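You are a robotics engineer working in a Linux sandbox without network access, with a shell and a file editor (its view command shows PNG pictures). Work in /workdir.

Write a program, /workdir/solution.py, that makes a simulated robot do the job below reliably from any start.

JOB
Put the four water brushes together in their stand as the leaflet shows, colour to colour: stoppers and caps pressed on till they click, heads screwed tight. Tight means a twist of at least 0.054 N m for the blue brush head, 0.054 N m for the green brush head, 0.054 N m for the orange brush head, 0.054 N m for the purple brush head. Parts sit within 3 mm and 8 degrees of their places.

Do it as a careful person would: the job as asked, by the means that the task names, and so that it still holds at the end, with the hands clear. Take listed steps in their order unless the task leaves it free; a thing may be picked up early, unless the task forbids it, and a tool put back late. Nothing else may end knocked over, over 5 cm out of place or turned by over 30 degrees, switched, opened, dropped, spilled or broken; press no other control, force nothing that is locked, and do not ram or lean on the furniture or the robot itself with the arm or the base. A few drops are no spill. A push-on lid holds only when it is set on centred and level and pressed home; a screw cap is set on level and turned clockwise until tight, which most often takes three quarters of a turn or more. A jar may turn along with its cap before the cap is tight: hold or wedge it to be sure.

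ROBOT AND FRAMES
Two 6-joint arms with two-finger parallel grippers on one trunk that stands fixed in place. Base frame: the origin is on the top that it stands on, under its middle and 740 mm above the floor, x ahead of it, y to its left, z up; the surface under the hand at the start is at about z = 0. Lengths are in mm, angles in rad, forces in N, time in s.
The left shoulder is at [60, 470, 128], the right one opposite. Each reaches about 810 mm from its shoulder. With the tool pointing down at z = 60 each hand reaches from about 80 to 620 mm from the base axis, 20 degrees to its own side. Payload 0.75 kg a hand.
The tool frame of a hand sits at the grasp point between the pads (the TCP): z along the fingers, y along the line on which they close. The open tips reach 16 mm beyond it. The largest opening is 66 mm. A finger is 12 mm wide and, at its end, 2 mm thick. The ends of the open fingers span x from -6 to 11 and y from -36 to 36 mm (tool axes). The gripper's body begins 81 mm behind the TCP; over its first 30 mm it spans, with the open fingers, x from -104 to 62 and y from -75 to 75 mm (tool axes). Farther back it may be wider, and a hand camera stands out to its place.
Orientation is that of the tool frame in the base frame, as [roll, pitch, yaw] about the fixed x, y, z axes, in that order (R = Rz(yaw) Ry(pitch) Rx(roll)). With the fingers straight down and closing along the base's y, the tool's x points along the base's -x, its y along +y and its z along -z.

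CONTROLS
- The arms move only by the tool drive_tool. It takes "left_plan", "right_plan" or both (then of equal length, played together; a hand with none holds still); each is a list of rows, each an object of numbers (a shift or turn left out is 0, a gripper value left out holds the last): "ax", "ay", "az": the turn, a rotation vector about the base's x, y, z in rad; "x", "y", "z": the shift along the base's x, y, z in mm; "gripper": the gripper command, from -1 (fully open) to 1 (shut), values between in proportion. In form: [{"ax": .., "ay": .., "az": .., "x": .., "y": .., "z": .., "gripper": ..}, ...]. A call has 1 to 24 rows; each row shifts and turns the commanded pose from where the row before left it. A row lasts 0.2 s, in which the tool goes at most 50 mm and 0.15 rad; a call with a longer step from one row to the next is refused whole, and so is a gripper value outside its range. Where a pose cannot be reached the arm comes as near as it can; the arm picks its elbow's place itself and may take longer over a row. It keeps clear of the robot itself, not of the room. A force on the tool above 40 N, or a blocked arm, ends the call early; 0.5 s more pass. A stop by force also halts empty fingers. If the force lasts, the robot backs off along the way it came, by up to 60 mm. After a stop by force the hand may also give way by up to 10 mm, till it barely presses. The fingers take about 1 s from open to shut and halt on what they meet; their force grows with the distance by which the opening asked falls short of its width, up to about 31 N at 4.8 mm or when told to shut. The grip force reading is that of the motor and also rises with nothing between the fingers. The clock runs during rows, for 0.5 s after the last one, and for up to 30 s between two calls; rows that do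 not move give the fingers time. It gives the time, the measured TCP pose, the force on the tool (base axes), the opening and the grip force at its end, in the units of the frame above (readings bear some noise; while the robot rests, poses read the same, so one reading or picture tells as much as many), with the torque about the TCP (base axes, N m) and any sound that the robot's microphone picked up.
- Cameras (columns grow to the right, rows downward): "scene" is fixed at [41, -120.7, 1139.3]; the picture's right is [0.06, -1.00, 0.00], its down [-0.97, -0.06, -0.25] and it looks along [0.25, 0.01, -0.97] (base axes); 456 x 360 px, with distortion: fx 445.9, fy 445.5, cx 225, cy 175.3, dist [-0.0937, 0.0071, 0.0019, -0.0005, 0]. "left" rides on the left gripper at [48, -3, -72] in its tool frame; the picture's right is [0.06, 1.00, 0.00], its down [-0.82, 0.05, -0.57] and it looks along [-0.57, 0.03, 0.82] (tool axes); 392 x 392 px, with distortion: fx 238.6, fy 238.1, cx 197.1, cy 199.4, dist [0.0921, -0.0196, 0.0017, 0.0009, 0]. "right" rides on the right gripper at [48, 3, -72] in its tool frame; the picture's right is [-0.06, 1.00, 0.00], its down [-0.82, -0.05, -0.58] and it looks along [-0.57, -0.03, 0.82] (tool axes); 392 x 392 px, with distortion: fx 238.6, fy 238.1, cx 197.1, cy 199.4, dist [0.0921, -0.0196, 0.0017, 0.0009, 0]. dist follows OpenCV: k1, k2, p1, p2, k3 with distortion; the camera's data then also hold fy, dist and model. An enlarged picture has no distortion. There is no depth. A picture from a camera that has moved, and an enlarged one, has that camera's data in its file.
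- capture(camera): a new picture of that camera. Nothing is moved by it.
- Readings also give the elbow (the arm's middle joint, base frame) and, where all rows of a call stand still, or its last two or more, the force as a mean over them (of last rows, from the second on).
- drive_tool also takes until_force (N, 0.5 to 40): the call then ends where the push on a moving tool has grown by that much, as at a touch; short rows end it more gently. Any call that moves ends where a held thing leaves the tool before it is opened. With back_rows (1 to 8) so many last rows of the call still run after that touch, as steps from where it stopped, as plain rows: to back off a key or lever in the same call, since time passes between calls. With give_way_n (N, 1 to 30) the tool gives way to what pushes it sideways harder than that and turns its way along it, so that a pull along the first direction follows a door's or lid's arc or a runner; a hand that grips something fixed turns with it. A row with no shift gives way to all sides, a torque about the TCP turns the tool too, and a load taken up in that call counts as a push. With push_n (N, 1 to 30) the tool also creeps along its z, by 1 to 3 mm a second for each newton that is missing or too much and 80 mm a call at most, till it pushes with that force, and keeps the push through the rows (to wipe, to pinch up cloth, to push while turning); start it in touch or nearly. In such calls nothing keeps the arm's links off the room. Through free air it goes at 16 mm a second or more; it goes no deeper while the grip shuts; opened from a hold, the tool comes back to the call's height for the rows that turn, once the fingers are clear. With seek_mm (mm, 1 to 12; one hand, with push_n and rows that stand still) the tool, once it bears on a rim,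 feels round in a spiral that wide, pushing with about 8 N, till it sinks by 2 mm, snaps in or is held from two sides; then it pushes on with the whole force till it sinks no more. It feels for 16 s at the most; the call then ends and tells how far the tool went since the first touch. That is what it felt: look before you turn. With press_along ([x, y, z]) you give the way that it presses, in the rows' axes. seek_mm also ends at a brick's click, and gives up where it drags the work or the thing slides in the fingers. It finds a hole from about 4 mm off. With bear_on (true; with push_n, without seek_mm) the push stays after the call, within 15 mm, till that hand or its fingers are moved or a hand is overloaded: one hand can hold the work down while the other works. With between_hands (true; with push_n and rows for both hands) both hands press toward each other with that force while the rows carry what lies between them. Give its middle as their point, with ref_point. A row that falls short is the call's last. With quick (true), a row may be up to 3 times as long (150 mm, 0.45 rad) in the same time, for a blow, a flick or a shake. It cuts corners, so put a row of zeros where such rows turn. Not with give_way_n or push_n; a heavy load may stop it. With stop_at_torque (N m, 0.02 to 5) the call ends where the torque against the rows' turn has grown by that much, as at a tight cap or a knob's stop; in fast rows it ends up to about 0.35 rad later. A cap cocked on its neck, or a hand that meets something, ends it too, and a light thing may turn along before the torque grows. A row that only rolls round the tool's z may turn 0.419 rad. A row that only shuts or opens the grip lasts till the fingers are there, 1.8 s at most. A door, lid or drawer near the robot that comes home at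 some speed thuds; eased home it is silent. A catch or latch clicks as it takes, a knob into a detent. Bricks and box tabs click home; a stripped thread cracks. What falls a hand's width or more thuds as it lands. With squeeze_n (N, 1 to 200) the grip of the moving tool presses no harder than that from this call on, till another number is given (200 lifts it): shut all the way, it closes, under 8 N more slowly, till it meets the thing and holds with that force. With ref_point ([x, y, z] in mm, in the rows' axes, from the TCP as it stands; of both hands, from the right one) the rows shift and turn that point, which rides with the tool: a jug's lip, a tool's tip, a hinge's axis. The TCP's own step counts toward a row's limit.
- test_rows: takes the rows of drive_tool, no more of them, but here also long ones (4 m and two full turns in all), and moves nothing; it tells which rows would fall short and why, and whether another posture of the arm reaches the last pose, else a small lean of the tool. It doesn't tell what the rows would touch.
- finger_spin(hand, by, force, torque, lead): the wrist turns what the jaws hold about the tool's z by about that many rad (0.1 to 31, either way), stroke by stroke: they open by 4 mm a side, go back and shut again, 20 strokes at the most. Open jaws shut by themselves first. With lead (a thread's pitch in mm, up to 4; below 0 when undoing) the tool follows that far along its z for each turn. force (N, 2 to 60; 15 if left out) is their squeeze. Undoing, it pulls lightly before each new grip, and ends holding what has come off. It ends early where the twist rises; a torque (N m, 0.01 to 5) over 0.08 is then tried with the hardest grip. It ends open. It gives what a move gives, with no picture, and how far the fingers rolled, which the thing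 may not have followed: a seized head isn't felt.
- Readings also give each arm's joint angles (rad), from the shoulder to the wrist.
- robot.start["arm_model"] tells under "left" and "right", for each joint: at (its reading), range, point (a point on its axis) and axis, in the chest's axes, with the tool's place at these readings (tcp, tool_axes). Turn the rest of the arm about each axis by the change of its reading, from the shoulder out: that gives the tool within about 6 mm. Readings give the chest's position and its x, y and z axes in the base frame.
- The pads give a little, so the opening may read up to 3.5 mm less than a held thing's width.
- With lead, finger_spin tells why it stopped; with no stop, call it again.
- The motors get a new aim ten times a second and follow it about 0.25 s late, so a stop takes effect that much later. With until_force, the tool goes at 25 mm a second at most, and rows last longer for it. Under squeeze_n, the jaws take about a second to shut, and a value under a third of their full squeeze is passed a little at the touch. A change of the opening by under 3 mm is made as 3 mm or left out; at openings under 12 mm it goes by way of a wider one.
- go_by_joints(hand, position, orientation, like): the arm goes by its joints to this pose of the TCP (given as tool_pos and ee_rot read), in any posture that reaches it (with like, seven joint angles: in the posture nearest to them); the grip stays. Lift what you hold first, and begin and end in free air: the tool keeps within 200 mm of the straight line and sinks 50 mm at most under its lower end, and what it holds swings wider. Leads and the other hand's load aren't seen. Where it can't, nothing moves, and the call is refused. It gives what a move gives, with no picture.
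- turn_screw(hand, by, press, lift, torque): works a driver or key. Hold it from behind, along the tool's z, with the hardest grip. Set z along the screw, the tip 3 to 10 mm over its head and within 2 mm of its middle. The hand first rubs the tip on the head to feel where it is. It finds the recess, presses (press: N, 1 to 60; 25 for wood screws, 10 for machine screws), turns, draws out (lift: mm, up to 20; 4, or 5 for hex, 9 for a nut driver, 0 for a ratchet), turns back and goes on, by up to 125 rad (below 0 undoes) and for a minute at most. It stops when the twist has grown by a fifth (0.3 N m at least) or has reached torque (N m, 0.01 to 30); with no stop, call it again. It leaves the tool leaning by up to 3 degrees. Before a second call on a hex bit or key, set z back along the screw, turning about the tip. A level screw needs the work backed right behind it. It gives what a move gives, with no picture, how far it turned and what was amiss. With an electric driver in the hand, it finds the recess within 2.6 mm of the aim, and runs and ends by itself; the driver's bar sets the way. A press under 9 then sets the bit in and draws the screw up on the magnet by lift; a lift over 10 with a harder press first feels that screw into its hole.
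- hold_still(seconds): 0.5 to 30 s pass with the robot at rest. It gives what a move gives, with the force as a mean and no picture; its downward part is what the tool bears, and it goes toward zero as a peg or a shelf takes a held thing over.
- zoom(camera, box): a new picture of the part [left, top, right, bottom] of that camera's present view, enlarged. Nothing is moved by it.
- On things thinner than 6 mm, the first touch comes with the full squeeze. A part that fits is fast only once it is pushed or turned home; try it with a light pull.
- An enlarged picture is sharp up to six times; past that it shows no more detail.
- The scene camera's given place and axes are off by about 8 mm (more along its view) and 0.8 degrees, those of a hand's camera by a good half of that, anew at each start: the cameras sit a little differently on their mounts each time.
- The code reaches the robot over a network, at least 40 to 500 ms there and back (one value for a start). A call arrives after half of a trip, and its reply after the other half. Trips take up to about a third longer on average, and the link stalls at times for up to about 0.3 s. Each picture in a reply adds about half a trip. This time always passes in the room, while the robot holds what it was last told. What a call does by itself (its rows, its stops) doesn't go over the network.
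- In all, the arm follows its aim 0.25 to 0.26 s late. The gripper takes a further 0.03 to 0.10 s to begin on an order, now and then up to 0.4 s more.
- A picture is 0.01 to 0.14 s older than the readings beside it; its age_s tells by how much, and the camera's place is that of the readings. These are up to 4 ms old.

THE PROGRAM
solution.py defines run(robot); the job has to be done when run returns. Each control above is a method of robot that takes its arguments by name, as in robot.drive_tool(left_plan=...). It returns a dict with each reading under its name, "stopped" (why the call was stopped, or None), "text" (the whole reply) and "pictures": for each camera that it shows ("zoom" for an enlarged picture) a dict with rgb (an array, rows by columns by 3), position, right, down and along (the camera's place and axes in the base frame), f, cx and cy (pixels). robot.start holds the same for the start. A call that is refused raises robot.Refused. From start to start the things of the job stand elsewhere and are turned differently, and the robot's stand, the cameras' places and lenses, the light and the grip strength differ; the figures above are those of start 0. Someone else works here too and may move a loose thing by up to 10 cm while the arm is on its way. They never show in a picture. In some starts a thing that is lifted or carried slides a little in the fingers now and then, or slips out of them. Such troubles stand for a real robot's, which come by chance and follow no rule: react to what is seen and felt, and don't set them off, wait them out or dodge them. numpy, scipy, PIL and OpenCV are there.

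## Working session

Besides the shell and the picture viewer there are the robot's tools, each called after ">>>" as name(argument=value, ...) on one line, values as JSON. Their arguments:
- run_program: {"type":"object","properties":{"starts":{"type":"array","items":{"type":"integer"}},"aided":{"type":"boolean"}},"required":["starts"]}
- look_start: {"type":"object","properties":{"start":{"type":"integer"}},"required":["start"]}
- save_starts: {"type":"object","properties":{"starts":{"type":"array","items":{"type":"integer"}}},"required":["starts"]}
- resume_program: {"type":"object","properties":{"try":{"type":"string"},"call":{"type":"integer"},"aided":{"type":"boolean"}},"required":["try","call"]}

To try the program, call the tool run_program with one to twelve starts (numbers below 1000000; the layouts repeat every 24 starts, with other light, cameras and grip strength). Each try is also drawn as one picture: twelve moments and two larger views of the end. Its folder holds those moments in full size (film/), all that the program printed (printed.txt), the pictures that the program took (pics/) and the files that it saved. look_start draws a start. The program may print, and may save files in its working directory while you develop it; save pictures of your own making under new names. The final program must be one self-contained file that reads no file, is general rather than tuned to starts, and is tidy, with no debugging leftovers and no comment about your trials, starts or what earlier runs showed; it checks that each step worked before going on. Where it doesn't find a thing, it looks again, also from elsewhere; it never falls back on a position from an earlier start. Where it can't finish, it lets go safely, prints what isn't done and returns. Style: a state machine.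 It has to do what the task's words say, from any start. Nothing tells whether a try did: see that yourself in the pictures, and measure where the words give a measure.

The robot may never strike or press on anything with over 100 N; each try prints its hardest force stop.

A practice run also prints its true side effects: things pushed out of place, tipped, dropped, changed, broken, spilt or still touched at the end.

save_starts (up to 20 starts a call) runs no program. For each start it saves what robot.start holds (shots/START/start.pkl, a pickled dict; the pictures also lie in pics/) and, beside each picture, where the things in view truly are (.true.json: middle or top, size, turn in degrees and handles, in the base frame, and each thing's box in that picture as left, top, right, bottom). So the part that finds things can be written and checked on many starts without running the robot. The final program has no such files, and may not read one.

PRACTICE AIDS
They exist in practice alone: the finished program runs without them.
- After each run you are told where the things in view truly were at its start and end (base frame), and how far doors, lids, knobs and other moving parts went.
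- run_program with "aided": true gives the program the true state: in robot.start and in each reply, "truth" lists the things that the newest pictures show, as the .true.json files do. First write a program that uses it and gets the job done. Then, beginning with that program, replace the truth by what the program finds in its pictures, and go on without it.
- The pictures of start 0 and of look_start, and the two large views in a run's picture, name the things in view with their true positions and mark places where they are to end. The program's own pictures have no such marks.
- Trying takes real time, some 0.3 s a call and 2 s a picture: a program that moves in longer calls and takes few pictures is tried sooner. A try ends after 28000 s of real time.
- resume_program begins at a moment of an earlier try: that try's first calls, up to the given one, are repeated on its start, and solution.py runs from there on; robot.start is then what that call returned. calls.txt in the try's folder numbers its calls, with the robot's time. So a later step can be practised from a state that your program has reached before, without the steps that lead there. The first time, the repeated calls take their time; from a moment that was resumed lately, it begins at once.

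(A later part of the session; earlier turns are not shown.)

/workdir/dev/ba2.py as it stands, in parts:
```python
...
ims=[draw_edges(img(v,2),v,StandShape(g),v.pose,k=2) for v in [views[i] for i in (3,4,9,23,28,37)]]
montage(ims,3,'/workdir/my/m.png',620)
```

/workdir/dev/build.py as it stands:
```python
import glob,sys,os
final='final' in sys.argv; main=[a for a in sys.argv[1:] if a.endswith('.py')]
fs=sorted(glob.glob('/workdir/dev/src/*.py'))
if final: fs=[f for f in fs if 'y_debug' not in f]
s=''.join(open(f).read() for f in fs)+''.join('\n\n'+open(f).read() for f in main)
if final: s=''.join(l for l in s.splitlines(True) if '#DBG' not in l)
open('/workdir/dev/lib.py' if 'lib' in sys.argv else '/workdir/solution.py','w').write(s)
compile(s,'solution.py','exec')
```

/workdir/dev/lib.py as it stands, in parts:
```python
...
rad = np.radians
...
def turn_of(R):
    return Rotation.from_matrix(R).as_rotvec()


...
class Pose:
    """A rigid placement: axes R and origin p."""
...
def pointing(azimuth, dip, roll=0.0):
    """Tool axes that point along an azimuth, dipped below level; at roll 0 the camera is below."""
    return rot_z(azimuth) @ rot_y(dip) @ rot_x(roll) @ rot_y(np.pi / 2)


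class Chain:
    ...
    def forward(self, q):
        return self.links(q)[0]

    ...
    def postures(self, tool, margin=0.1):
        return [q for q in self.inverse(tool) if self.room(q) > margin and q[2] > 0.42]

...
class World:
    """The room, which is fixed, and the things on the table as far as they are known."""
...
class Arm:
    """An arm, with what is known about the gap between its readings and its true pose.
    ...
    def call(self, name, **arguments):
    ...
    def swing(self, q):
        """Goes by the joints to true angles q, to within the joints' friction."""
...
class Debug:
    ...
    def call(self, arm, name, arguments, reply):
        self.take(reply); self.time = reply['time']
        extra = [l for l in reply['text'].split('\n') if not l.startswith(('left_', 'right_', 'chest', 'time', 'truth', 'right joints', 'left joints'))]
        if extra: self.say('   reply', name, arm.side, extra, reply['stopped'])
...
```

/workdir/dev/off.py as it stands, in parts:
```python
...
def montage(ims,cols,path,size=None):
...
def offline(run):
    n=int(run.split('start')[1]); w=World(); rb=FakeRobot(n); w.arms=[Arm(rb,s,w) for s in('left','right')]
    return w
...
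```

>>> run_program(starts=[0,5], aided=true)

```text
start 0: the program ran to its end; ended at 208 s after 86 calls; force stops 0; side effects: none; picture: runs/011_start0/film.png
truly, at the start (base frame, mm): brush stand middle [312.0, 25.0, 23.0], turned -1.0 degrees; blue brush barrel middle [282.0, 168.0, 8.0], turned -90.0 degrees; green brush barrel middle [208.0, 265.0, 8.0], turned -130.0 degrees; orange brush barrel middle [345.0, 106.0, 8.0], turned -97.0 degrees; purple brush barrel middle [426.0, 211.0, 8.0], turned -68.0 degrees; blue stopper middle [200.0, -68.0, 6.0], turned 142.0 degrees; blue brush head middle [338.0, -76.0, 10.0], turned -114.0 degrees; blue brush cap middle [307.0, -162.0, 9.0], turned 107.0 degrees; green stopper middle [202.0, -127.0, 6.0], turned -152.0 degrees; green brush head middle [448.0, -136.0, 10.0], turned -72.0 degrees; green brush cap middle [288.0, -86.0, 9.0], turned -83.0 degrees; orange stopper middle [437.0, -189.0, 6.0], turned 47.0 degrees; orange brush head middle [397.0, -500.0, 8.0], turned -40.0 degrees; orange brush cap middle [348.0, -195.0, 9.0], turned -43.0 degrees; purple stopper middle [362.0, -472.0, 6.0], turned -12.0 degrees; purple brush head middle [246.0, -458.0, 8.0], turned -108.0 degrees
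truly, at the end (base frame, mm): brush stand middle [312.0, 25.0, 23.0], turned -1.0 degrees; blue brush barrel middle [282.0, 168.0, 8.0], turned -90.0 degrees; green brush barrel middle [208.0, 265.0, 8.0], turned -130.0 degrees; orange brush barrel middle [345.0, 106.0, 8.0], turned -97.0 degrees; purple brush barrel middle [426.0, 211.0, 8.0], turned -68.0 degrees; blue stopper middle [200.0, -68.0, 6.0], turned 142.0 degrees; blue brush head middle [338.0, -76.0, 10.0], turned -114.0 degrees; green stopper middle [202.0, -127.0, 6.0], turned -152.0 degrees; green brush head middle [448.0, -136.0, 10.0], turned -72.0 degrees; green brush cap middle [288.0, -86.0, 9.0], turned -83.0 degrees; orange brush head middle [397.0, -500.0, 8.0], turned -40.0 degrees; purple stopper middle [362.0, -472.0, 6.0], turned -12.0 degrees; purple brush head middle [246.0, -458.0, 8.0], turned -108.0 degrees; purple brush cap middle [437.0, -69.0, 9.0], turned -171.0 degrees; peg board middle [340.0, -325.0, 11.0], turned -90.0 degrees; leaflet middle [594.0, -30.0, 133.0], turned -89.0 degrees

start 5: the program crashed; ended at 3 s after 1 calls; force stops 0; side effects: none; picture: runs/011_start5/film.png
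truly, at the start (base frame, mm): brush stand middle [352.0, -87.0, 23.0], turned -177.0 degrees; blue brush barrel middle [331.0, 217.0, 8.0], turned -91.0 degrees; green brush barrel middle [221.0, 208.0, 8.0], turned -121.0 degrees; orange brush barrel middle [229.0, 82.0, 8.0], turned -87.0 degrees; purple brush barrel middle [313.0, 302.0, 8.0], turned -90.0 degrees; blue stopper middle [521.0, -227.0, 6.0], turned -29.0 degrees; blue brush head middle [219.0, -209.0, 10.0], turned -23.0 degrees; blue brush cap middle [291.0, -230.0, 23.0], turned -160.0 degrees; green stopper middle [223.0, -305.0, 6.0], turned 168.0 degrees; green brush head middle [306.0, -183.0, 24.0], turned -30.0 degrees; green brush cap middle [384.0, 28.0, 9.0], turned -55.0 degrees; orange stopper middle [396.0, -440.0, 6.0], turned 76.0 degrees; orange brush head middle [361.0, -229.0, 23.0], turned 127.0 degrees; orange brush cap middle [414.0, -307.0, 23.0], turned -18.0 degrees; purple stopper middle [415.0, -393.0, 6.0], turned -120.0 degrees; purple brush head middle [269.0, -381.0, 15.0], turned 166.0 degrees
truly, at the end (base frame, mm): brush stand middle [352.0, -87.0, 23.0], turned -177.0 degrees; blue brush barrel middle [331.0, 217.0, 8.0], turned -91.0 degrees; green brush barrel middle [221.0, 208.0, 8.0], turned -121.0 degrees; orange brush barrel middle [229.0, 82.0, 8.0], turned -87.0 degrees; purple brush barrel middle [313.0, 302.0, 8.0], turned -90.0 degrees; blue stopper middle [521.0, -227.0, 6.0], turned -29.0 degrees; blue brush head middle [219.0, -209.0, 10.0], turned -23.0 degrees; blue brush cap middle [291.0, -230.0, 23.0], turned -160.0 degrees; green stopper middle [223.0, -305.0, 6.0], turned 168.0 degrees; green brush head middle [306.0, -183.0, 24.0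], turned -30.0 degrees; green brush cap middle [384.0, 28.0, 9.0], turned -55.0 degrees; orange stopper middle [396.0, -440.0, 6.0], turned 76.0 degrees; orange brush head middle [361.0, -229.0, 23.0], turned 127.0 degrees; orange brush cap middle [414.0, -307.0, 23.0], turned -18.0 degrees; purple stopper middle [415.0, -393.0, 6.0], turned -120.0 degrees; purple brush head middle [269.0, -381.0, 15.0], turned 166.0 degrees
Traceback (most recent call last):
  File "solution.py", line 877, in run
    arm.swing(min(arm.chain.postures(tool), key=lambda q: abs(q[3])))
    ~~~~~~~~~^^^^^^^^^^^^^^^^^^^^^^^^^^^^^^^^^^^^^^^^^^^^^^^^^^^^^^^^
  File "solution.py", line 701, in swing
    raise Trouble(f"a move fell short ({reply['stopped']})")
<run_path>.Trouble: a move fell short (None)
```

```bash
cd /workdir; cat runs/011_start5/calls.txt | cut -c1-600; cat runs/011_start5/log.txt | cut -c1-500;  head -c 2500 runs/011_start0/log.txt; cd dev; cat > fr2.py <<'EOF'
from off import *
import matplotlib; matplotlib.use('Agg'); import matplotlib.pyplot as plt
np.set_printoptions(precision=1,suppress=True,linewidth=200)
L=pickle.load(open(f'/workdir/runs/{sys.argv[1]}/fric.pkl','rb'))
fig,ax=plt.subplots(2,6,figsize=(20,8))
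for i,s in enumerate(('left','right')):
    l=[e for e in L if e[1]==s]; c0=l[0][3]; print(s,c0)
    st=[e for e in l if e[0] in('step','rest')]
    for j in range(6): ax[i,j].plot([(e[3]-c0)[j]*1000 for e in st],'k.-'); ax[i,j].plot([(e[4]-c0)[j]*1000 for e in st],'r.-'); ax[i,j].grid()
    for tag in('dither','dither1'):
        d=np.array([e[4]-e[3] for e in l if e[0]==tag])*1000; print(tag,d.mean(0),d.std(0))
    idx=[k for k,e in enumerate(l) if e[0]=='ramp']
    for k in idx: sg=np.sign(l[k][3]-l[k-1][3]); print(sg,(l[k][4]-l[k][3])*1000,(l[k+1][4]-l[k][4])*1000)
plt.tight_layout(); plt.savefig('/workdir/my/m.png',dpi=80)
EOF
python3 fr2.py 011_start0
```

```text
1 3.1 s go_by_joints
[5s c2 v0] time: 6.2
left_tool_pos: [332.1, 169.3, 228.1]
left_ee_rot: [-3.14, 1.042, 2.715]
left_contact_force: [3.9, -7.9, 0.0]
left_mean force: [4.15, -7.69, 0.78]
left_moment: [0.02, 0.04, 0.15]
left_opening: 65.9
left_finger_force: 0.1
left_joint angles: [1.105, -0.279, 0.0, 2.204, -1.15, 0.632, 1.45]
left_elbow: [49.0, 493.0, 433.0]
right_tool_pos: [332.5, -170.0, 227.9]
right_ee_rot: [-3.133, 1.042, -2.709]
right_contact_force: [4.7, 6.7, 1.9]
right_mean force: [4.74, 6.64, 2.04]
right_moment: [-0.09, 0.03, -0.07]
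right_opening: 65.9
right_finger_force: 0.0
right_joint angles: [1.105, -0.278, 0.0, 2.203, -1.152, 0.637, 1.449]
right_elbow: [48.9, -491.9, 433.0]
left joints allow a turn about the tool's z of: [4.363, -1.571]
right joints allow a turn about the tool's z of: [1.571, -4.363]
chest position: [0.1, 0.2, 128.1]
chest axes: [[1.0, 0.0, 0.0], [0.0, 1.0, 0.0], [0.0, 0.0, 1.0]] ['stopped', 'text', 'time', 'left_tool_pos', 'left_ee_rot', 'left_contact_force', 'left_mean force', 'left_moment', 'left_opening', 'left_finger_force', 'left_joint angles', 'left_elbow', 'right_tool_pos', 'right_ee_rot', 'right_contact_force', 'right_mean force', 'right_moment', 'right_opening', 'right_finger_force', 'right_joint angles', 'right_elbow', "left joints allow a turn about the tool's z of", "right joints allow a turn about the tool's z of", 'chest position', 'chest axes', 'truth', 'pictures']cat: runs/011_start5/log.txt: No such file or directory
Traceback (most recent call last):
  File "/workdir/dev/fr2.py", line 2, in <module>
    import matplotlib; matplotlib.use('Agg'); import matplotlib.pyplot as plt
    ^^^^^^^^^^^^^^^^^
ModuleNotFoundError: No module named 'matplotlib'
```

```bash
cd /workdir/dev; cat > fr2.py <<'EOF'
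from off import *
np.set_printoptions(precision=1,suppress=True,linewidth=260,floatmode='fixed')
L=pickle.load(open(f'/workdir/runs/{sys.argv[1]}/fric.pkl','rb'))
out=np.full((800,1800,3),255,np.uint8)
for i,s in enumerate(('left','right')):
    l=[e for e in L if e[1]==s]; c0=l[0][3]; print(s,c0)
    st=[e for e in l if e[0] in('step','rest')]
    for j in range(6):
        for k,col in((3,(0,0,0)),(4,(0,0,255))):
            y=np.array([(e[k]-c0)[j]*1000 for e in st]); pts=np.c_[j*300+10+np.arange(len(y))*5.4,i*400+340-y*(300/[35,55,45,60,50,75][j])].astype(np.int32)
            cv2.polylines(out,[pts],False,col,1,cv2.LINE_AA)
            for p in pts: cv2.circle(out,tuple(p),2,col,-1)
    for tag in('dither','dither1'):
        d=np.array([e[4]-e[3] for e in l if e[0]==tag])*1000; print(tag,d.mean(0),d.std(0))
    idx=[k for k,e in enumerate(l) if e[0]=='ramp']
    for k in idx: sg=np.sign(l[k][3]-l[k-1][3]); print(sg.astype(int),(l[k][4]-l[k][3])*1000,(l[k+1][4]-l[k][4])*1000)
cv2.imwrite('/workdir/my/m.png',out)
EOF
python3 fr2.py 011_start0
```

```text
left [ 1.1 -0.3  2.2 -1.2  0.6  1.4]
dither [ 1.1 11.5  9.5  8.7  1.9 -3.8] [2.4 2.3 1.5 4.3 2.2 3.5]
dither1 [ 3.1  9.5 11.8  6.1  3.8 -0.4] [1.8 1.6 2.2 4.2 3.5 3.2]
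[-1  1  1 -1 -1  1] [ 7.0  2.5  5.5 -1.1 -0.7  3.3] [0.0 0.0 0.0 0.0 0.0 0.0]
[ 1  1 -1 -1  1  1] [ 1.4  3.2 17.0 10.4  4.7 -6.4] [0.0 0.0 0.0 0.0 0.0 0.0]
[-1  1 -1  1 -1 -1] [12.1  3.7 17.9  0.3 11.4 12.1] [0.0 0.0 0.0 0.0 0.0 0.0]
[ 1  1  1 -1  1  1] [-2.0  1.3  5.4  5.6  0.3  2.6] [0.0 0.0 0.0 0.0 0.0 0.0]
[-1 -1 -1 -1 -1 -1] [ 9.2 17.8 18.4  1.0  6.3  5.4] [0.0 0.0 0.0 0.0 0.0 0.0]
[ 1 -1  1  1 -1  1] [ 0.5 20.3  0.3  1.7 12.2 -1.2] [0.0 0.0 0.0 0.0 0.0 0.0]
[ 1 -1 -1 -1 -1 -1] [-0.1 16.9 18.0  8.1  6.5 -4.1] [-0.0 -0.0 -0.1  1.6 -0.3 -0.6]
[-1  1  1 -1 -1  1] [ 5.9 -0.1  6.2 12.8  2.1 -8.5] [-0.0  0.0  0.2  0.0 -0.5  0.0]
right [ 1.1 -0.3  2.2 -1.2  0.6  1.4]
dither [ 1.5 11.1  9.4  6.5  1.5 -0.7] [2.9 2.6 2.8 3.6 3.7 4.2]
dither1 [ 2.2 10.6 10.9  3.5  4.4  1.8] [1.5 1.7 2.8 5.4 3.4 4.2]
[-1  1  1 -1 -1  1] [8.3 2.7 5.5 2.4 2.9 5.0] [0.0 0.0 0.0 0.0 0.0 0.0]
[ 1  1 -1 -1  1  1] [ -2.1   4.6  13.9  15.5   5.2 -15.3] [0.0 0.0 0.0 0.0 0.0 0.0]
[-1  1 -1  1 -1 -1] [11.8  4.4 16.3  4.4  8.1  3.8] [0.0 0.0 0.0 0.0 0.0 0.0]
[ 1  1  1 -1  1  1] [ 2.8  5.2  2.8 -1.6  6.9  9.8] [-0.1 -0.1  0.1  0.0  0.1 -0.0]
[-1 -1 -1 -1 -1 -1] [ 9.6 18.2 14.6 14.9  8.5 -4.7] [-0.4 -0.1 -0.2 -0.6 -0.1 -0.4]
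[ 1 -1  1  1 -1  1] [-0.8 19.6  0.3  1.3  6.9  0.4] [0.0 0.0 0.0 0.0 0.0 0.0]
[ 1 -1 -1 -1 -1 -1] [ 2.4 19.8 18.1  2.5 13.3  7.2] [0.0 0.0 0.0 0.0 0.0 0.0]
[-1  1  1 -1 -1  1] [8.8 0.3 6.0 2.8 4.4 0.9] [ 0.0  0.0  0.1 -0.0 -0.2 -0.2]
```

View /workdir/my/m.png

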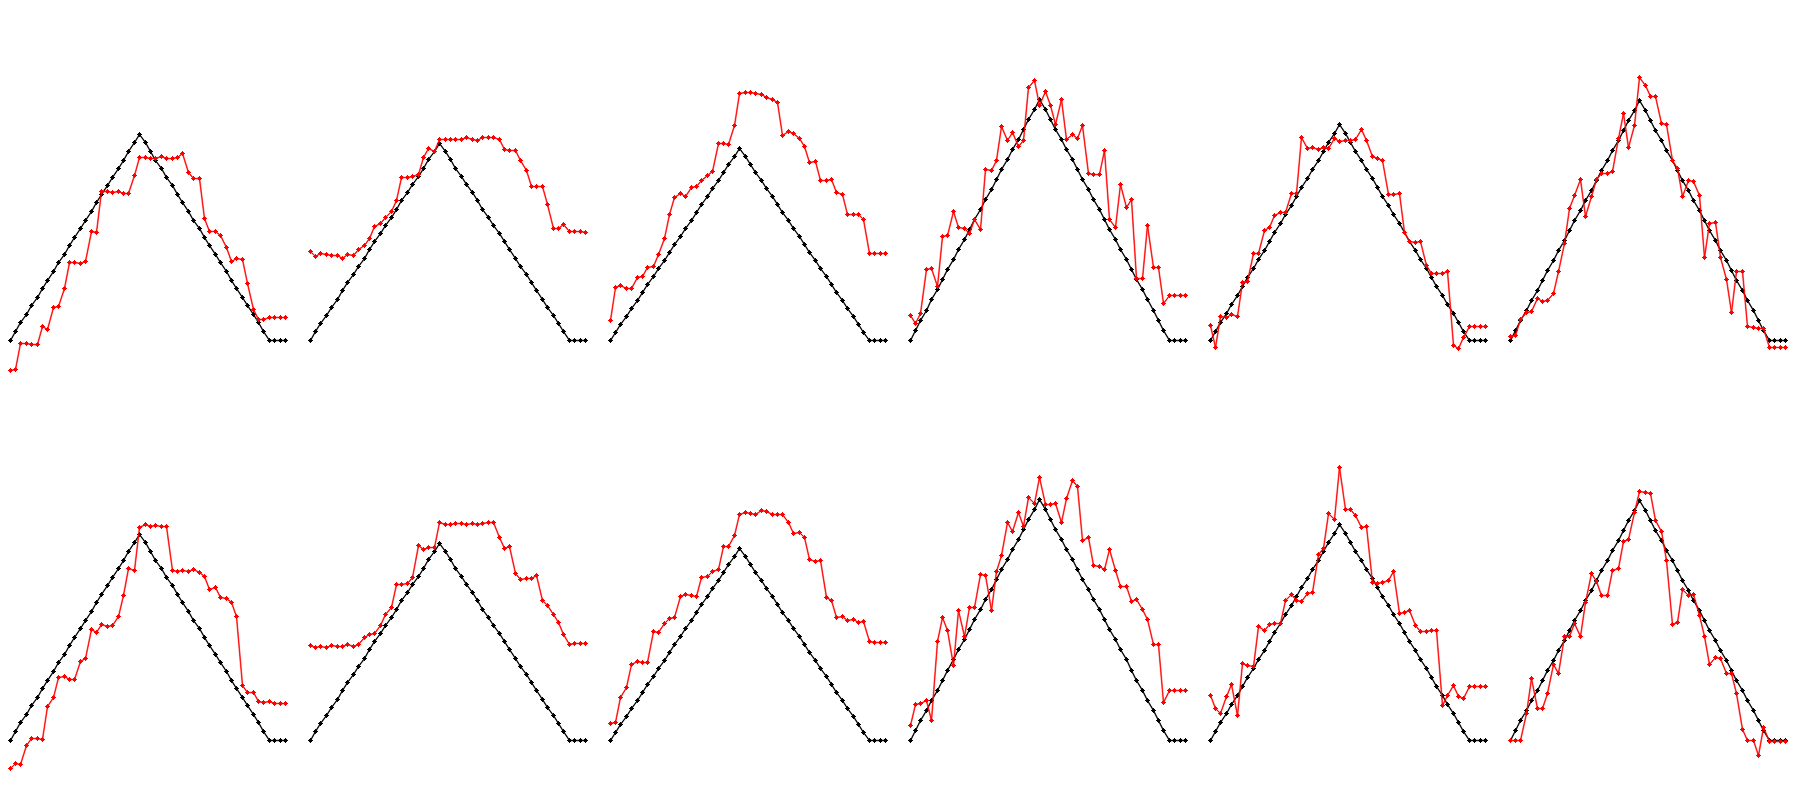

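```bash
cd /workdir/dev; cat > fr3.py <<'EOF'
from off import *
np.set_printoptions(precision=1,suppress=True,linewidth=260,floatmode='fixed')
L=pickle.load(open(f'/workdir/runs/{sys.argv[1]}/fric.pkl','rb')); w=offline('start0')
for a in w.arms:
    l=[e for e in L if e[1]==a.side]
    st=[e for e in l if e[0] in('step','rest')]
    E=[]
    for e in st:
        c=a.chain.forward(e[3]); m=a.chain.forward(e[4]); E.append(np.r_[m.p-c.p,1000*turn_of(m.R@c.R.T)])
    E=np.array(E)
    print(a.side); print(E[8:25].T); print('up std',E[8:25].std(0),'down',E[36:49].std(0)); print(E[46:].T)
    print('times',np.diff([e[2] for e in st])[:8])
    for tag in('dither','dither1','ramp'):
        E=[]
        for e in l:
            if e[0]==tag: c=a.chain.forward(e[3]); m=a.chain.forward(e[4]); E.append(np.r_[m.p-c.p,1000*turn_of(m.R@c.R.T)])
        print(tag,np.mean(E,0),np.std(E,0))
EOF
python3 fr3.py 011_start0; cd ..; cat > dev/m_t.py <<'EOF'
def run(robot):
    world = World(); arms = world.arms = [Arm(robot, s, world) for s in ("left", "right")]
    arm = arms[0]; s = 1
    tool = Pose(pointing(-s * rad(25), rad(30)), (330, s * 170, 230))
    q = min(arm.chain.postures(tool), key=lambda q: abs(q[3])); print(q, arm.chain.postures(tool), arm.motor)
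    try: arm.swing(q)
    except Trouble as t: print(t, arm.motor, arm.reply['text'][:200])
    arm.call('hold_still', seconds=1); print(arm.motor)
EOF
python3 dev/build.py dev/m_t.py
```

```text
left
[[ 0.8  1.2  1.1  0.4  0.5  1.0  0.7  0.2  0.5 -0.3  0.1  0.4  0.5  1.0  0.7  0.2 -0.1]
 [ 1.7  1.7  2.1  1.8  2.4  2.4  2.2  1.9  1.7  2.0  1.6  1.6  2.1  1.8  1.6  1.8  1.8]
 [-3.0 -2.6 -2.6 -3.1 -4.0 -2.9 -3.2 -2.8 -2.5 -4.2 -2.8 -1.9 -2.2 -2.2 -2.6 -2.4 -3.4]
 [ 8.1  7.5  6.6  4.2  5.5  3.9  6.5  6.0  3.4  8.8  9.1  8.2  6.4  3.6  6.5  4.2  2.7]
 [ 7.1  4.1  3.8  4.5  6.0  2.8  6.5  5.1  5.5  9.5  4.0  2.3  1.4  2.2  5.5  5.8  5.0]
 [ 5.4  4.7  7.0  6.5  8.5  8.2  5.1  4.5  5.3  9.4  4.3  3.1  3.9  5.8  2.7  3.1  3.0]]
up std [0.4 0.3 0.6 2.0 2.0 2.0] down [0.3 0.3 0.7 2.2 2.7 2.2]
[[ -1.8  -1.5  -1.4  -1.4  -1.4  -1.4]
 [  0.7   0.9   0.4   0.4   0.4   0.4]
 [-14.6 -15.2 -14.1 -14.1 -14.1 -14.0]
 [ 25.4  29.8  28.2  28.2  28.2  28.1]
 [ 23.5  20.9  21.3  21.3  21.3  21.2]
 [ -1.6  -0.3   1.4   1.4   1.4   1.4]]
times [1.1 1.1 1.1 1.2 1.1 1.1 1.1 1.2]
dither [-1.0  0.7 -9.3 18.6 15.9  1.5] [0.5 1.4 0.5 3.2 1.7 3.0]
dither1 [-1.3  0.5 -9.4 18.1 15.0  1.6] [0.6 0.7 1.0 2.6 2.5 3.3]
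ramp [-1.6  0.8 -8.6 17.0 12.0  2.5] [ 1.9  1.4  4.7 11.1  5.0  5.2]
right
[[  0.6   0.1   0.6   0.7   1.1   0.2   0.8   0.7   0.8   0.4   0.5   1.0   1.4   0.9   0.4   0.7  -0.3]
 [ -1.7  -2.2  -2.0  -2.4  -2.3  -2.1  -2.5  -1.4  -0.9  -1.1  -1.3  -1.2  -1.7  -1.7  -1.9  -1.9  -2.4]
 [ -4.7  -4.6  -3.8  -3.7  -2.5  -3.8  -3.4  -1.8  -2.8  -3.0  -2.6  -1.8  -3.4  -2.9  -2.4  -1.7  -4.1]
 [-12.1 -12.4  -9.0  -8.0  -5.2  -8.9  -6.0  -4.4  -5.3  -8.6  -6.6  -3.9 -10.2  -8.5  -9.1  -4.8 -10.0]
 [  4.0   8.1   4.6   6.3   4.0   7.0   6.7   0.1   4.3   3.5   5.6   3.4   5.3   2.7   3.7   2.2   7.0]
 [ -2.4  -6.0  -6.1  -7.1  -6.7  -2.9  -7.9  -4.2  -3.2   0.9  -0.6  -0.9  -4.6  -3.1  -4.9  -5.2  -9.9]]
up std [0.4 0.5 0.9 2.5 2.0 2.7] down [0.8 0.6 0.5 2.2 1.5 2.5]
[[ -1.9  -1.6  -1.8  -1.8  -1.8  -1.8]
 [ -1.5  -1.6  -1.7  -1.7  -1.7  -1.7]
 [-15.2 -14.4 -14.2 -14.2 -14.2 -14.2]
 [-33.2 -30.7 -29.5 -29.5 -29.5 -29.5]
 [ 24.1  19.5  21.7  21.7  21.7  21.7]
 [ -2.0  -3.6  -6.4  -6.5  -6.5  -6.5]]
times [1.1 1.1 1.1 1.2 1.1 1.1 1.1 1.2]
dither [ -1.0  -0.5  -8.9 -16.4  15.0  -1.5] [0.9 0.8 0.7 2.9 1.3 3.4]
dither1 [ -0.7  -0.6  -9.2 -18.0  13.6  -3.5] [0.5 0.7 1.1 3.3 3.4 3.0]
ramp [ -1.6  -0.5  -8.5 -16.9  12.4  -3.4] [ 2.0  1.5  4.9 11.1  7.0  5.6]
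```

>>> run_program(starts=[5])

```text
start 5: the program ran to its end; ended at 5 s after 2 calls; force stops 0; side effects: none; picture: runs/012_start5/film.png
truly, at the start (base frame, mm): brush stand middle [352.0, -87.0, 23.0], turned -177.0 degrees; blue brush barrel middle [331.0, 217.0, 8.0], turned -91.0 degrees; green brush barrel middle [221.0, 208.0, 8.0], turned -121.0 degrees; orange brush barrel middle [229.0, 82.0, 8.0], turned -87.0 degrees; purple brush barrel middle [313.0, 302.0, 8.0], turned -90.0 degrees; blue stopper middle [521.0, -227.0, 6.0], turned -29.0 degrees; blue brush head middle [219.0, -209.0, 10.0], turned -23.0 degrees; blue brush cap middle [291.0, -230.0, 23.0], turned -160.0 degrees; green stopper middle [223.0, -305.0, 6.0], turned 168.0 degrees; green brush head middle [306.0, -183.0, 24.0], turned -30.0 degrees; green brush cap middle [384.0, 28.0, 9.0], turned -55.0 degrees; orange stopper middle [396.0, -440.0, 6.0], turned 76.0 degrees; orange brush head middle [361.0, -229.0, 23.0], turned 127.0 degrees; orange brush cap middle [414.0, -307.0, 23.0], turned -18.0 degrees; purple stopper middle [415.0, -393.0, 6.0], turned -120.0 degrees; purple brush head middle [269.0, -381.0, 15.0], turned 166.0 degrees
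truly, at the end (base frame, mm): brush stand middle [352.0, -87.0, 23.0], turned -177.0 degrees; blue brush barrel middle [331.0, 217.0, 8.0], turned -91.0 degrees; green brush barrel middle [221.0, 208.0, 8.0], turned -121.0 degrees; orange brush barrel middle [229.0, 82.0, 8.0], turned -87.0 degrees; purple brush barrel middle [313.0, 302.0, 8.0], turned -90.0 degrees; blue stopper middle [521.0, -227.0, 6.0], turned -29.0 degrees; blue brush head middle [219.0, -209.0, 10.0], turned -23.0 degrees; blue brush cap middle [291.0, -230.0, 23.0], turned -160.0 degrees; green stopper middle [223.0, -305.0, 6.0], turned 168.0 degrees; green brush head middle [306.0, -183.0, 24.0], turned -30.0 degrees; green brush cap middle [384.0, 28.0, 9.0], turned -55.0 degrees; orange stopper middle [396.0, -440.0, 6.0], turned 76.0 degrees; orange brush head middle [361.0, -229.0, 23.0], turned 127.0 degrees; orange brush cap middle [414.0, -307.0, 23.0], turned -18.0 degrees; purple stopper middle [415.0, -393.0, 6.0], turned -120.0 degrees; purple brush head middle [269.0, -381.0, 15.0], turned 166.0 degrees
[ 1.10794881 -0.28866249  2.20873296 -1.15520299  0.62985294  1.44926663] [array([ 1.10794881, -0.28866249,  2.20873296, -1.15520299,  0.62985294,
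        1.44926663]), array([ 1.10794881, -0.28866249,  2.20873296,  1.98638967, -0.62985294,
       -1.69232603])] [1.12243294e+00 8.87047801e-01 1.68001880e-01 1.78459861e-03
 2.10995723e+00 1.11420850e+00]
a move fell short (None) [ 1.08645776  0.89619842  0.03446522 -0.68970673  2.07149973  0.77348481] time: 3.1
left_tool_pos: [399.0, 65.2, 282.5]
left_ee_rot: [2.897, 0.546, -3.138]
left_contact_force: [0.8, -1.2, -4.6]
left_moment: [-0.12, -0.15, 0.09]
left_opening: 66.0
left_finger_force: 0.0
left
[ 1.08645776  0.89619842  0.03446522 -0.68970673  2.07149973  0.77348481]
```

```bash
cd /workdir/dev; python3 - <<'EOF'
from off import *
np.set_printoptions(precision=2,suppress=True,linewidth=260,floatmode='fixed')
for n in range(24):
    w=offline(f'start{n}'); print(n,*[(a.motor,a.tool().p.round()) for a in w.arms])
EOF
cat ../runs/012_start5/calls.txt; head -5 ../runs/010_start5/calls.txt
```

```text
0 (array([-0.00, -0.07,  1.61,  0.00,  1.62, -0.00]), array([394.00, 471.00, 240.00])) (array([ 0.16,  0.02,  1.49, -0.00,  1.66,  0.15]), array([ 415.00, -415.00,  246.00]))
1 (array([1.10, 0.74, 0.31, 0.00, 2.11, 1.09]), array([288.00,  22.00, 257.00])) (array([ 0.64, -0.16,  1.54, -0.00,  1.79,  0.63]), array([ 301.00, -290.00,  292.00]))
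2 (array([ 1.12,  0.78,  0.37, -0.00,  2.02,  1.11]), array([288.00,   1.00, 223.00])) (array([ 0.15, -0.15,  1.53, -0.00,  1.78,  0.15]), array([ 361.00, -423.00,  291.00]))
3 (array([0.93, 0.41, 1.02, 0.00, 1.74, 0.92]), array([339.00,  97.00, 223.00])) (array([0.87, 0.10, 1.25, 0.00, 1.81, 0.86]), array([ 304.00, -180.00,  285.00]))
4 (array([ 0.01, -0.05,  1.42, -0.00,  1.78,  0.00]), array([396.00, 468.00, 289.00])) (array([ 0.14, -0.09,  1.45, -0.00,  1.80,  0.14]), array([ 379.00, -424.00,  294.00]))
5 (array([1.12, 0.89, 0.17, 0.00, 2.11, 1.11]), array([288.00,  -5.00, 220.00])) (array([ 0.53, -0.26,  1.59, -0.00,  1.84,  0.53]), array([ 289.00, -336.00,  307.00]))
6 (array([0.96, 0.56, 0.78, 0.00, 1.83, 0.95]), array([346.00,  66.00, 222.00])) (array([ 0.66, -0.05,  1.41, -0.00,  1.80,  0.66]), array([ 324.00, -265.00,  292.00]))
7 (array([ 0.00, -0.07,  1.68, -0.00,  1.55, -0.00]), array([395.00, 470.00, 218.00])) (array([ 0.23,  0.04,  1.53, -0.00,  1.59,  0.22]), array([ 419.00, -388.00,  225.00]))
8 (array([ 0.00, -0.05,  1.42, -0.00,  1.79,  0.00]), array([396.00, 468.00, 288.00])) (array([ 0.56, -0.16,  1.52,  0.00,  1.80,  0.56]), array([ 316.00, -310.00,  295.00]))
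9 (array([0.98, 0.83, 0.27, 0.00, 2.07, 0.97]), array([351.00,  35.00, 224.00])) (array([ 0.85, -0.06,  1.31, -0.00,  1.92,  0.85]), array([ 272.00, -227.00,  327.00]))
10 (array([0.98, 0.73, 0.47, 0.00, 1.97, 0.97]), array([350.00,  40.00, 223.00])) (array([ 0.66, -0.05,  1.42,  0.00,  1.80,  0.65]), array([ 323.00, -266.00,  293.00]))
11 (array([1.12, 0.78, 0.36, 0.00, 2.02, 1.11]), array([287.00,  -0.00, 223.00])) (array([ 0.63, -0.19,  1.43,  0.00,  1.92,  0.62]), array([ 288.00, -304.00,  331.00]))
12 (array([ 0.95,  0.52,  0.84, -0.00,  1.81,  0.94]), array([345.00,  73.00, 224.00])) (array([0.87, 0.05, 1.33, 0.00, 1.78, 0.86]), array([ 297.00, -191.00,  280.00]))
13 (array([ 0.98,  0.80,  0.31, -0.00,  2.04,  0.97]), array([351.00,  35.00, 226.00])) (array([ 0.65, -0.05,  1.28, -0.00,  1.93,  0.65]), array([ 317.00, -275.00,  332.00]))
14 (array([ 0.00, -0.05,  1.43, -0.00,  1.78,  0.01]), array([396.00, 469.00, 287.00])) (array([ 0.50, -0.23,  1.60, -0.00,  1.78,  0.50]), array([ 306.00, -334.00,  292.00]))
15 (array([ 0.01, -0.07,  1.74, -0.00,  1.49,  0.01]), array([394.00, 468.00, 201.00])) (array([ 0.28, -0.24,  1.41, -0.00,  2.00,  0.28]), array([ 307.00, -400.00,  352.00]))
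16 (array([1.12, 0.72, 0.48, 0.00, 1.96, 1.11]), array([287.00,   4.00, 222.00])) (array([ 0.39,  0.01,  1.48, -0.00,  1.68,  0.39]), array([ 390.00, -334.00,  253.00]))
17 (array([ 0.97,  0.66,  0.59, -0.00,  1.92,  0.96]), array([349.00,  48.00, 222.00])) (array([ 0.23,  0.08,  1.40, -0.00,  1.68,  0.23]), array([ 428.00, -384.00,  248.00]))
18 (array([1.10, 0.60, 0.70, 0.00, 1.87, 1.09]), array([287.00,  21.00, 223.00])) (array([ 0.63, -0.15,  1.36, -0.00,  1.95,  0.63]), array([ 294.00, -299.00,  340.00]))
19 (array([1.10, 0.58, 0.73, 0.00, 1.86, 1.09]), array([286.00,  25.00, 223.00])) (array([ 0.64, -0.10,  1.33, -0.00,  1.93,  0.64]), array([ 307.00, -285.00,  333.00]))
20 (array([0.96, 0.63, 0.65, 0.00, 1.89, 0.96]), array([349.00,  53.00, 223.00])) (array([ 0.55, -0.09,  1.34, -0.00,  1.91,  0.55]), array([ 326.00, -305.00,  327.00]))
21 (array([1.11, 0.63, 0.64, 0.00, 1.89, 1.10]), array([287.00,  16.00, 224.00])) (array([ 0.33, -0.27,  1.67, -0.00,  1.76,  0.33]), array([ 315.00, -384.00,  284.00]))
22 (array([ 0.01, -0.07,  1.74, -0.00,  1.49,  0.01]), array([393.00, 469.00, 201.00])) (array([-0.03, -0.16,  1.43, -0.00,  1.90, -0.03]), array([ 351.00, -478.00,  325.00]))
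23 (array([1.12, 0.74, 0.44, 0.00, 1.99, 1.11]), array([287.00,   3.00, 223.00])) (array([ 0.65, -0.08,  1.35, -0.00,  1.89,  0.65]), array([ 314.00, -278.00,  321.00]))
1 3.1 s go_by_joints
2 4.8 s hold_still
1 2.6 s go_by_joints
2 4.0 s go_by_joints
3 6.0 s go_by_joints
4 7.2 s hold_still
5 7.5 s zoom
```

View /workdir/runs/012_start5/film.png

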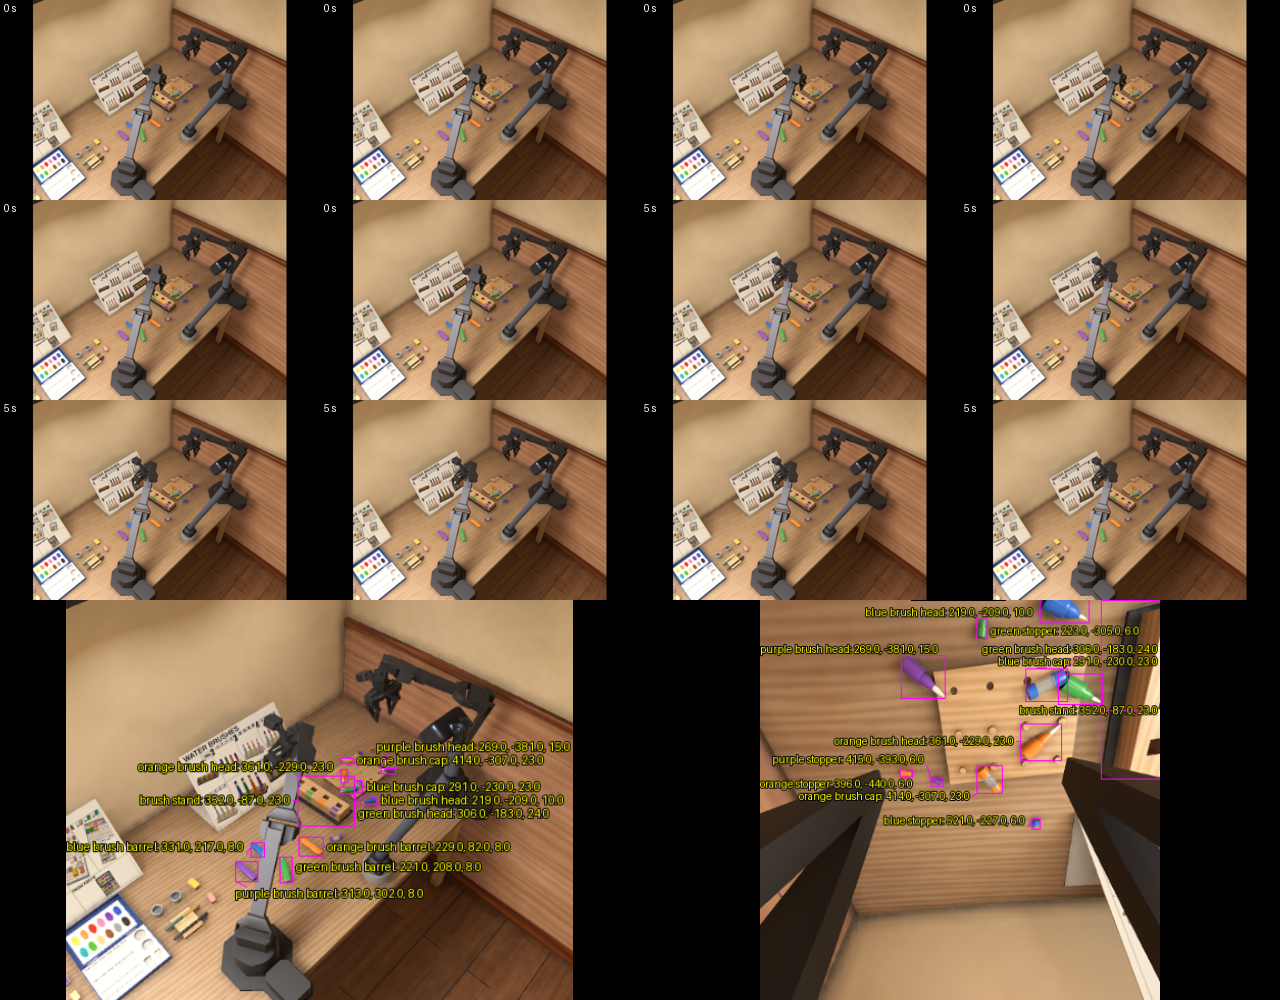

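```bash
cd /workdir
ls runs/007_start0 runs/007_start0/pics | head -90 | tr '\n' ' '; python3 -c "
import pickle
d=pickle.load(open('shots/0/start.pkl','rb')); print(d['arm_model']['left']['range'])"
```

```text
runs/007_start0: calls.txt film film.png log.pkl pics printed.txt solution.py  runs/007_start0/pics: 000_left.json 000_left.png 000_right.json 000_right.png 000_scene.json 000_scene.png 004_zoom.json 004_zoom.png 008_zoom.json 008_zoom.png 012_zoom.json 012_zoom.png 016_zoom.json 016_zoom.png 019_zoom.json 019_zoom.png 023_zoom.json 023_zoom.png 027_zoom.json 027_zoom.png 031_zoom.json 031_zoom.png 034_zoom.json 034_zoom.png 038_zoom.json 038_zoom.png 042_zoom.json 042_zoom.png 045_zoom.json 045_zoom.png 049_right.json 049_right.png 053_zoom.json 053_zoom.png 057_zoom.json 057_zoom.png 063_zoom.json 063_zoom.png 067_zoom.json 067_zoom.png 070_left.json 070_left.png 074_left.json 074_left.png 079_zoom.json 079_zoom.png [[-3.05433, 3.05433], [-1.81514, 1.22173], [0.0, 0.0], [0.03491, 3.10669], [-3.05433, 3.05433], [-1.8326, 2.19911], [-3.05433, 3.05433]]
```

View /workdir/my/parts.png

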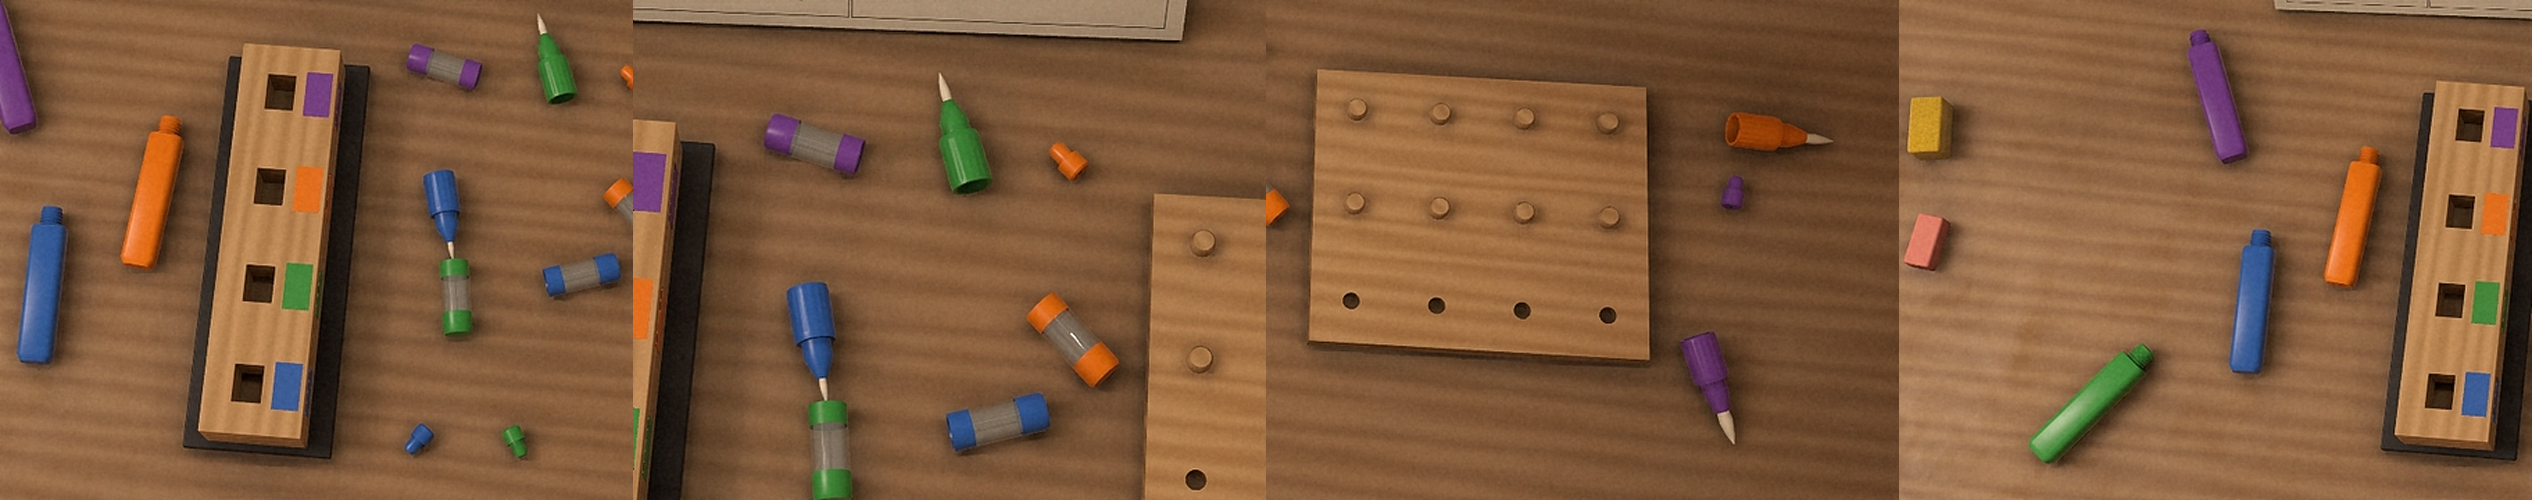

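```bash
cd /workdir/dev; python3 - <<'EOF'
from off import *
fs=sorted(glob.glob('/workdir/runs/007_start0/pics/0[0-9][0-9]_*.png'))[3:]
montage([cv2.imread(f)[...,::-1] for f in fs],5,'/workdir/my/m.png',330)
EOF
```

```text
(no output)
```

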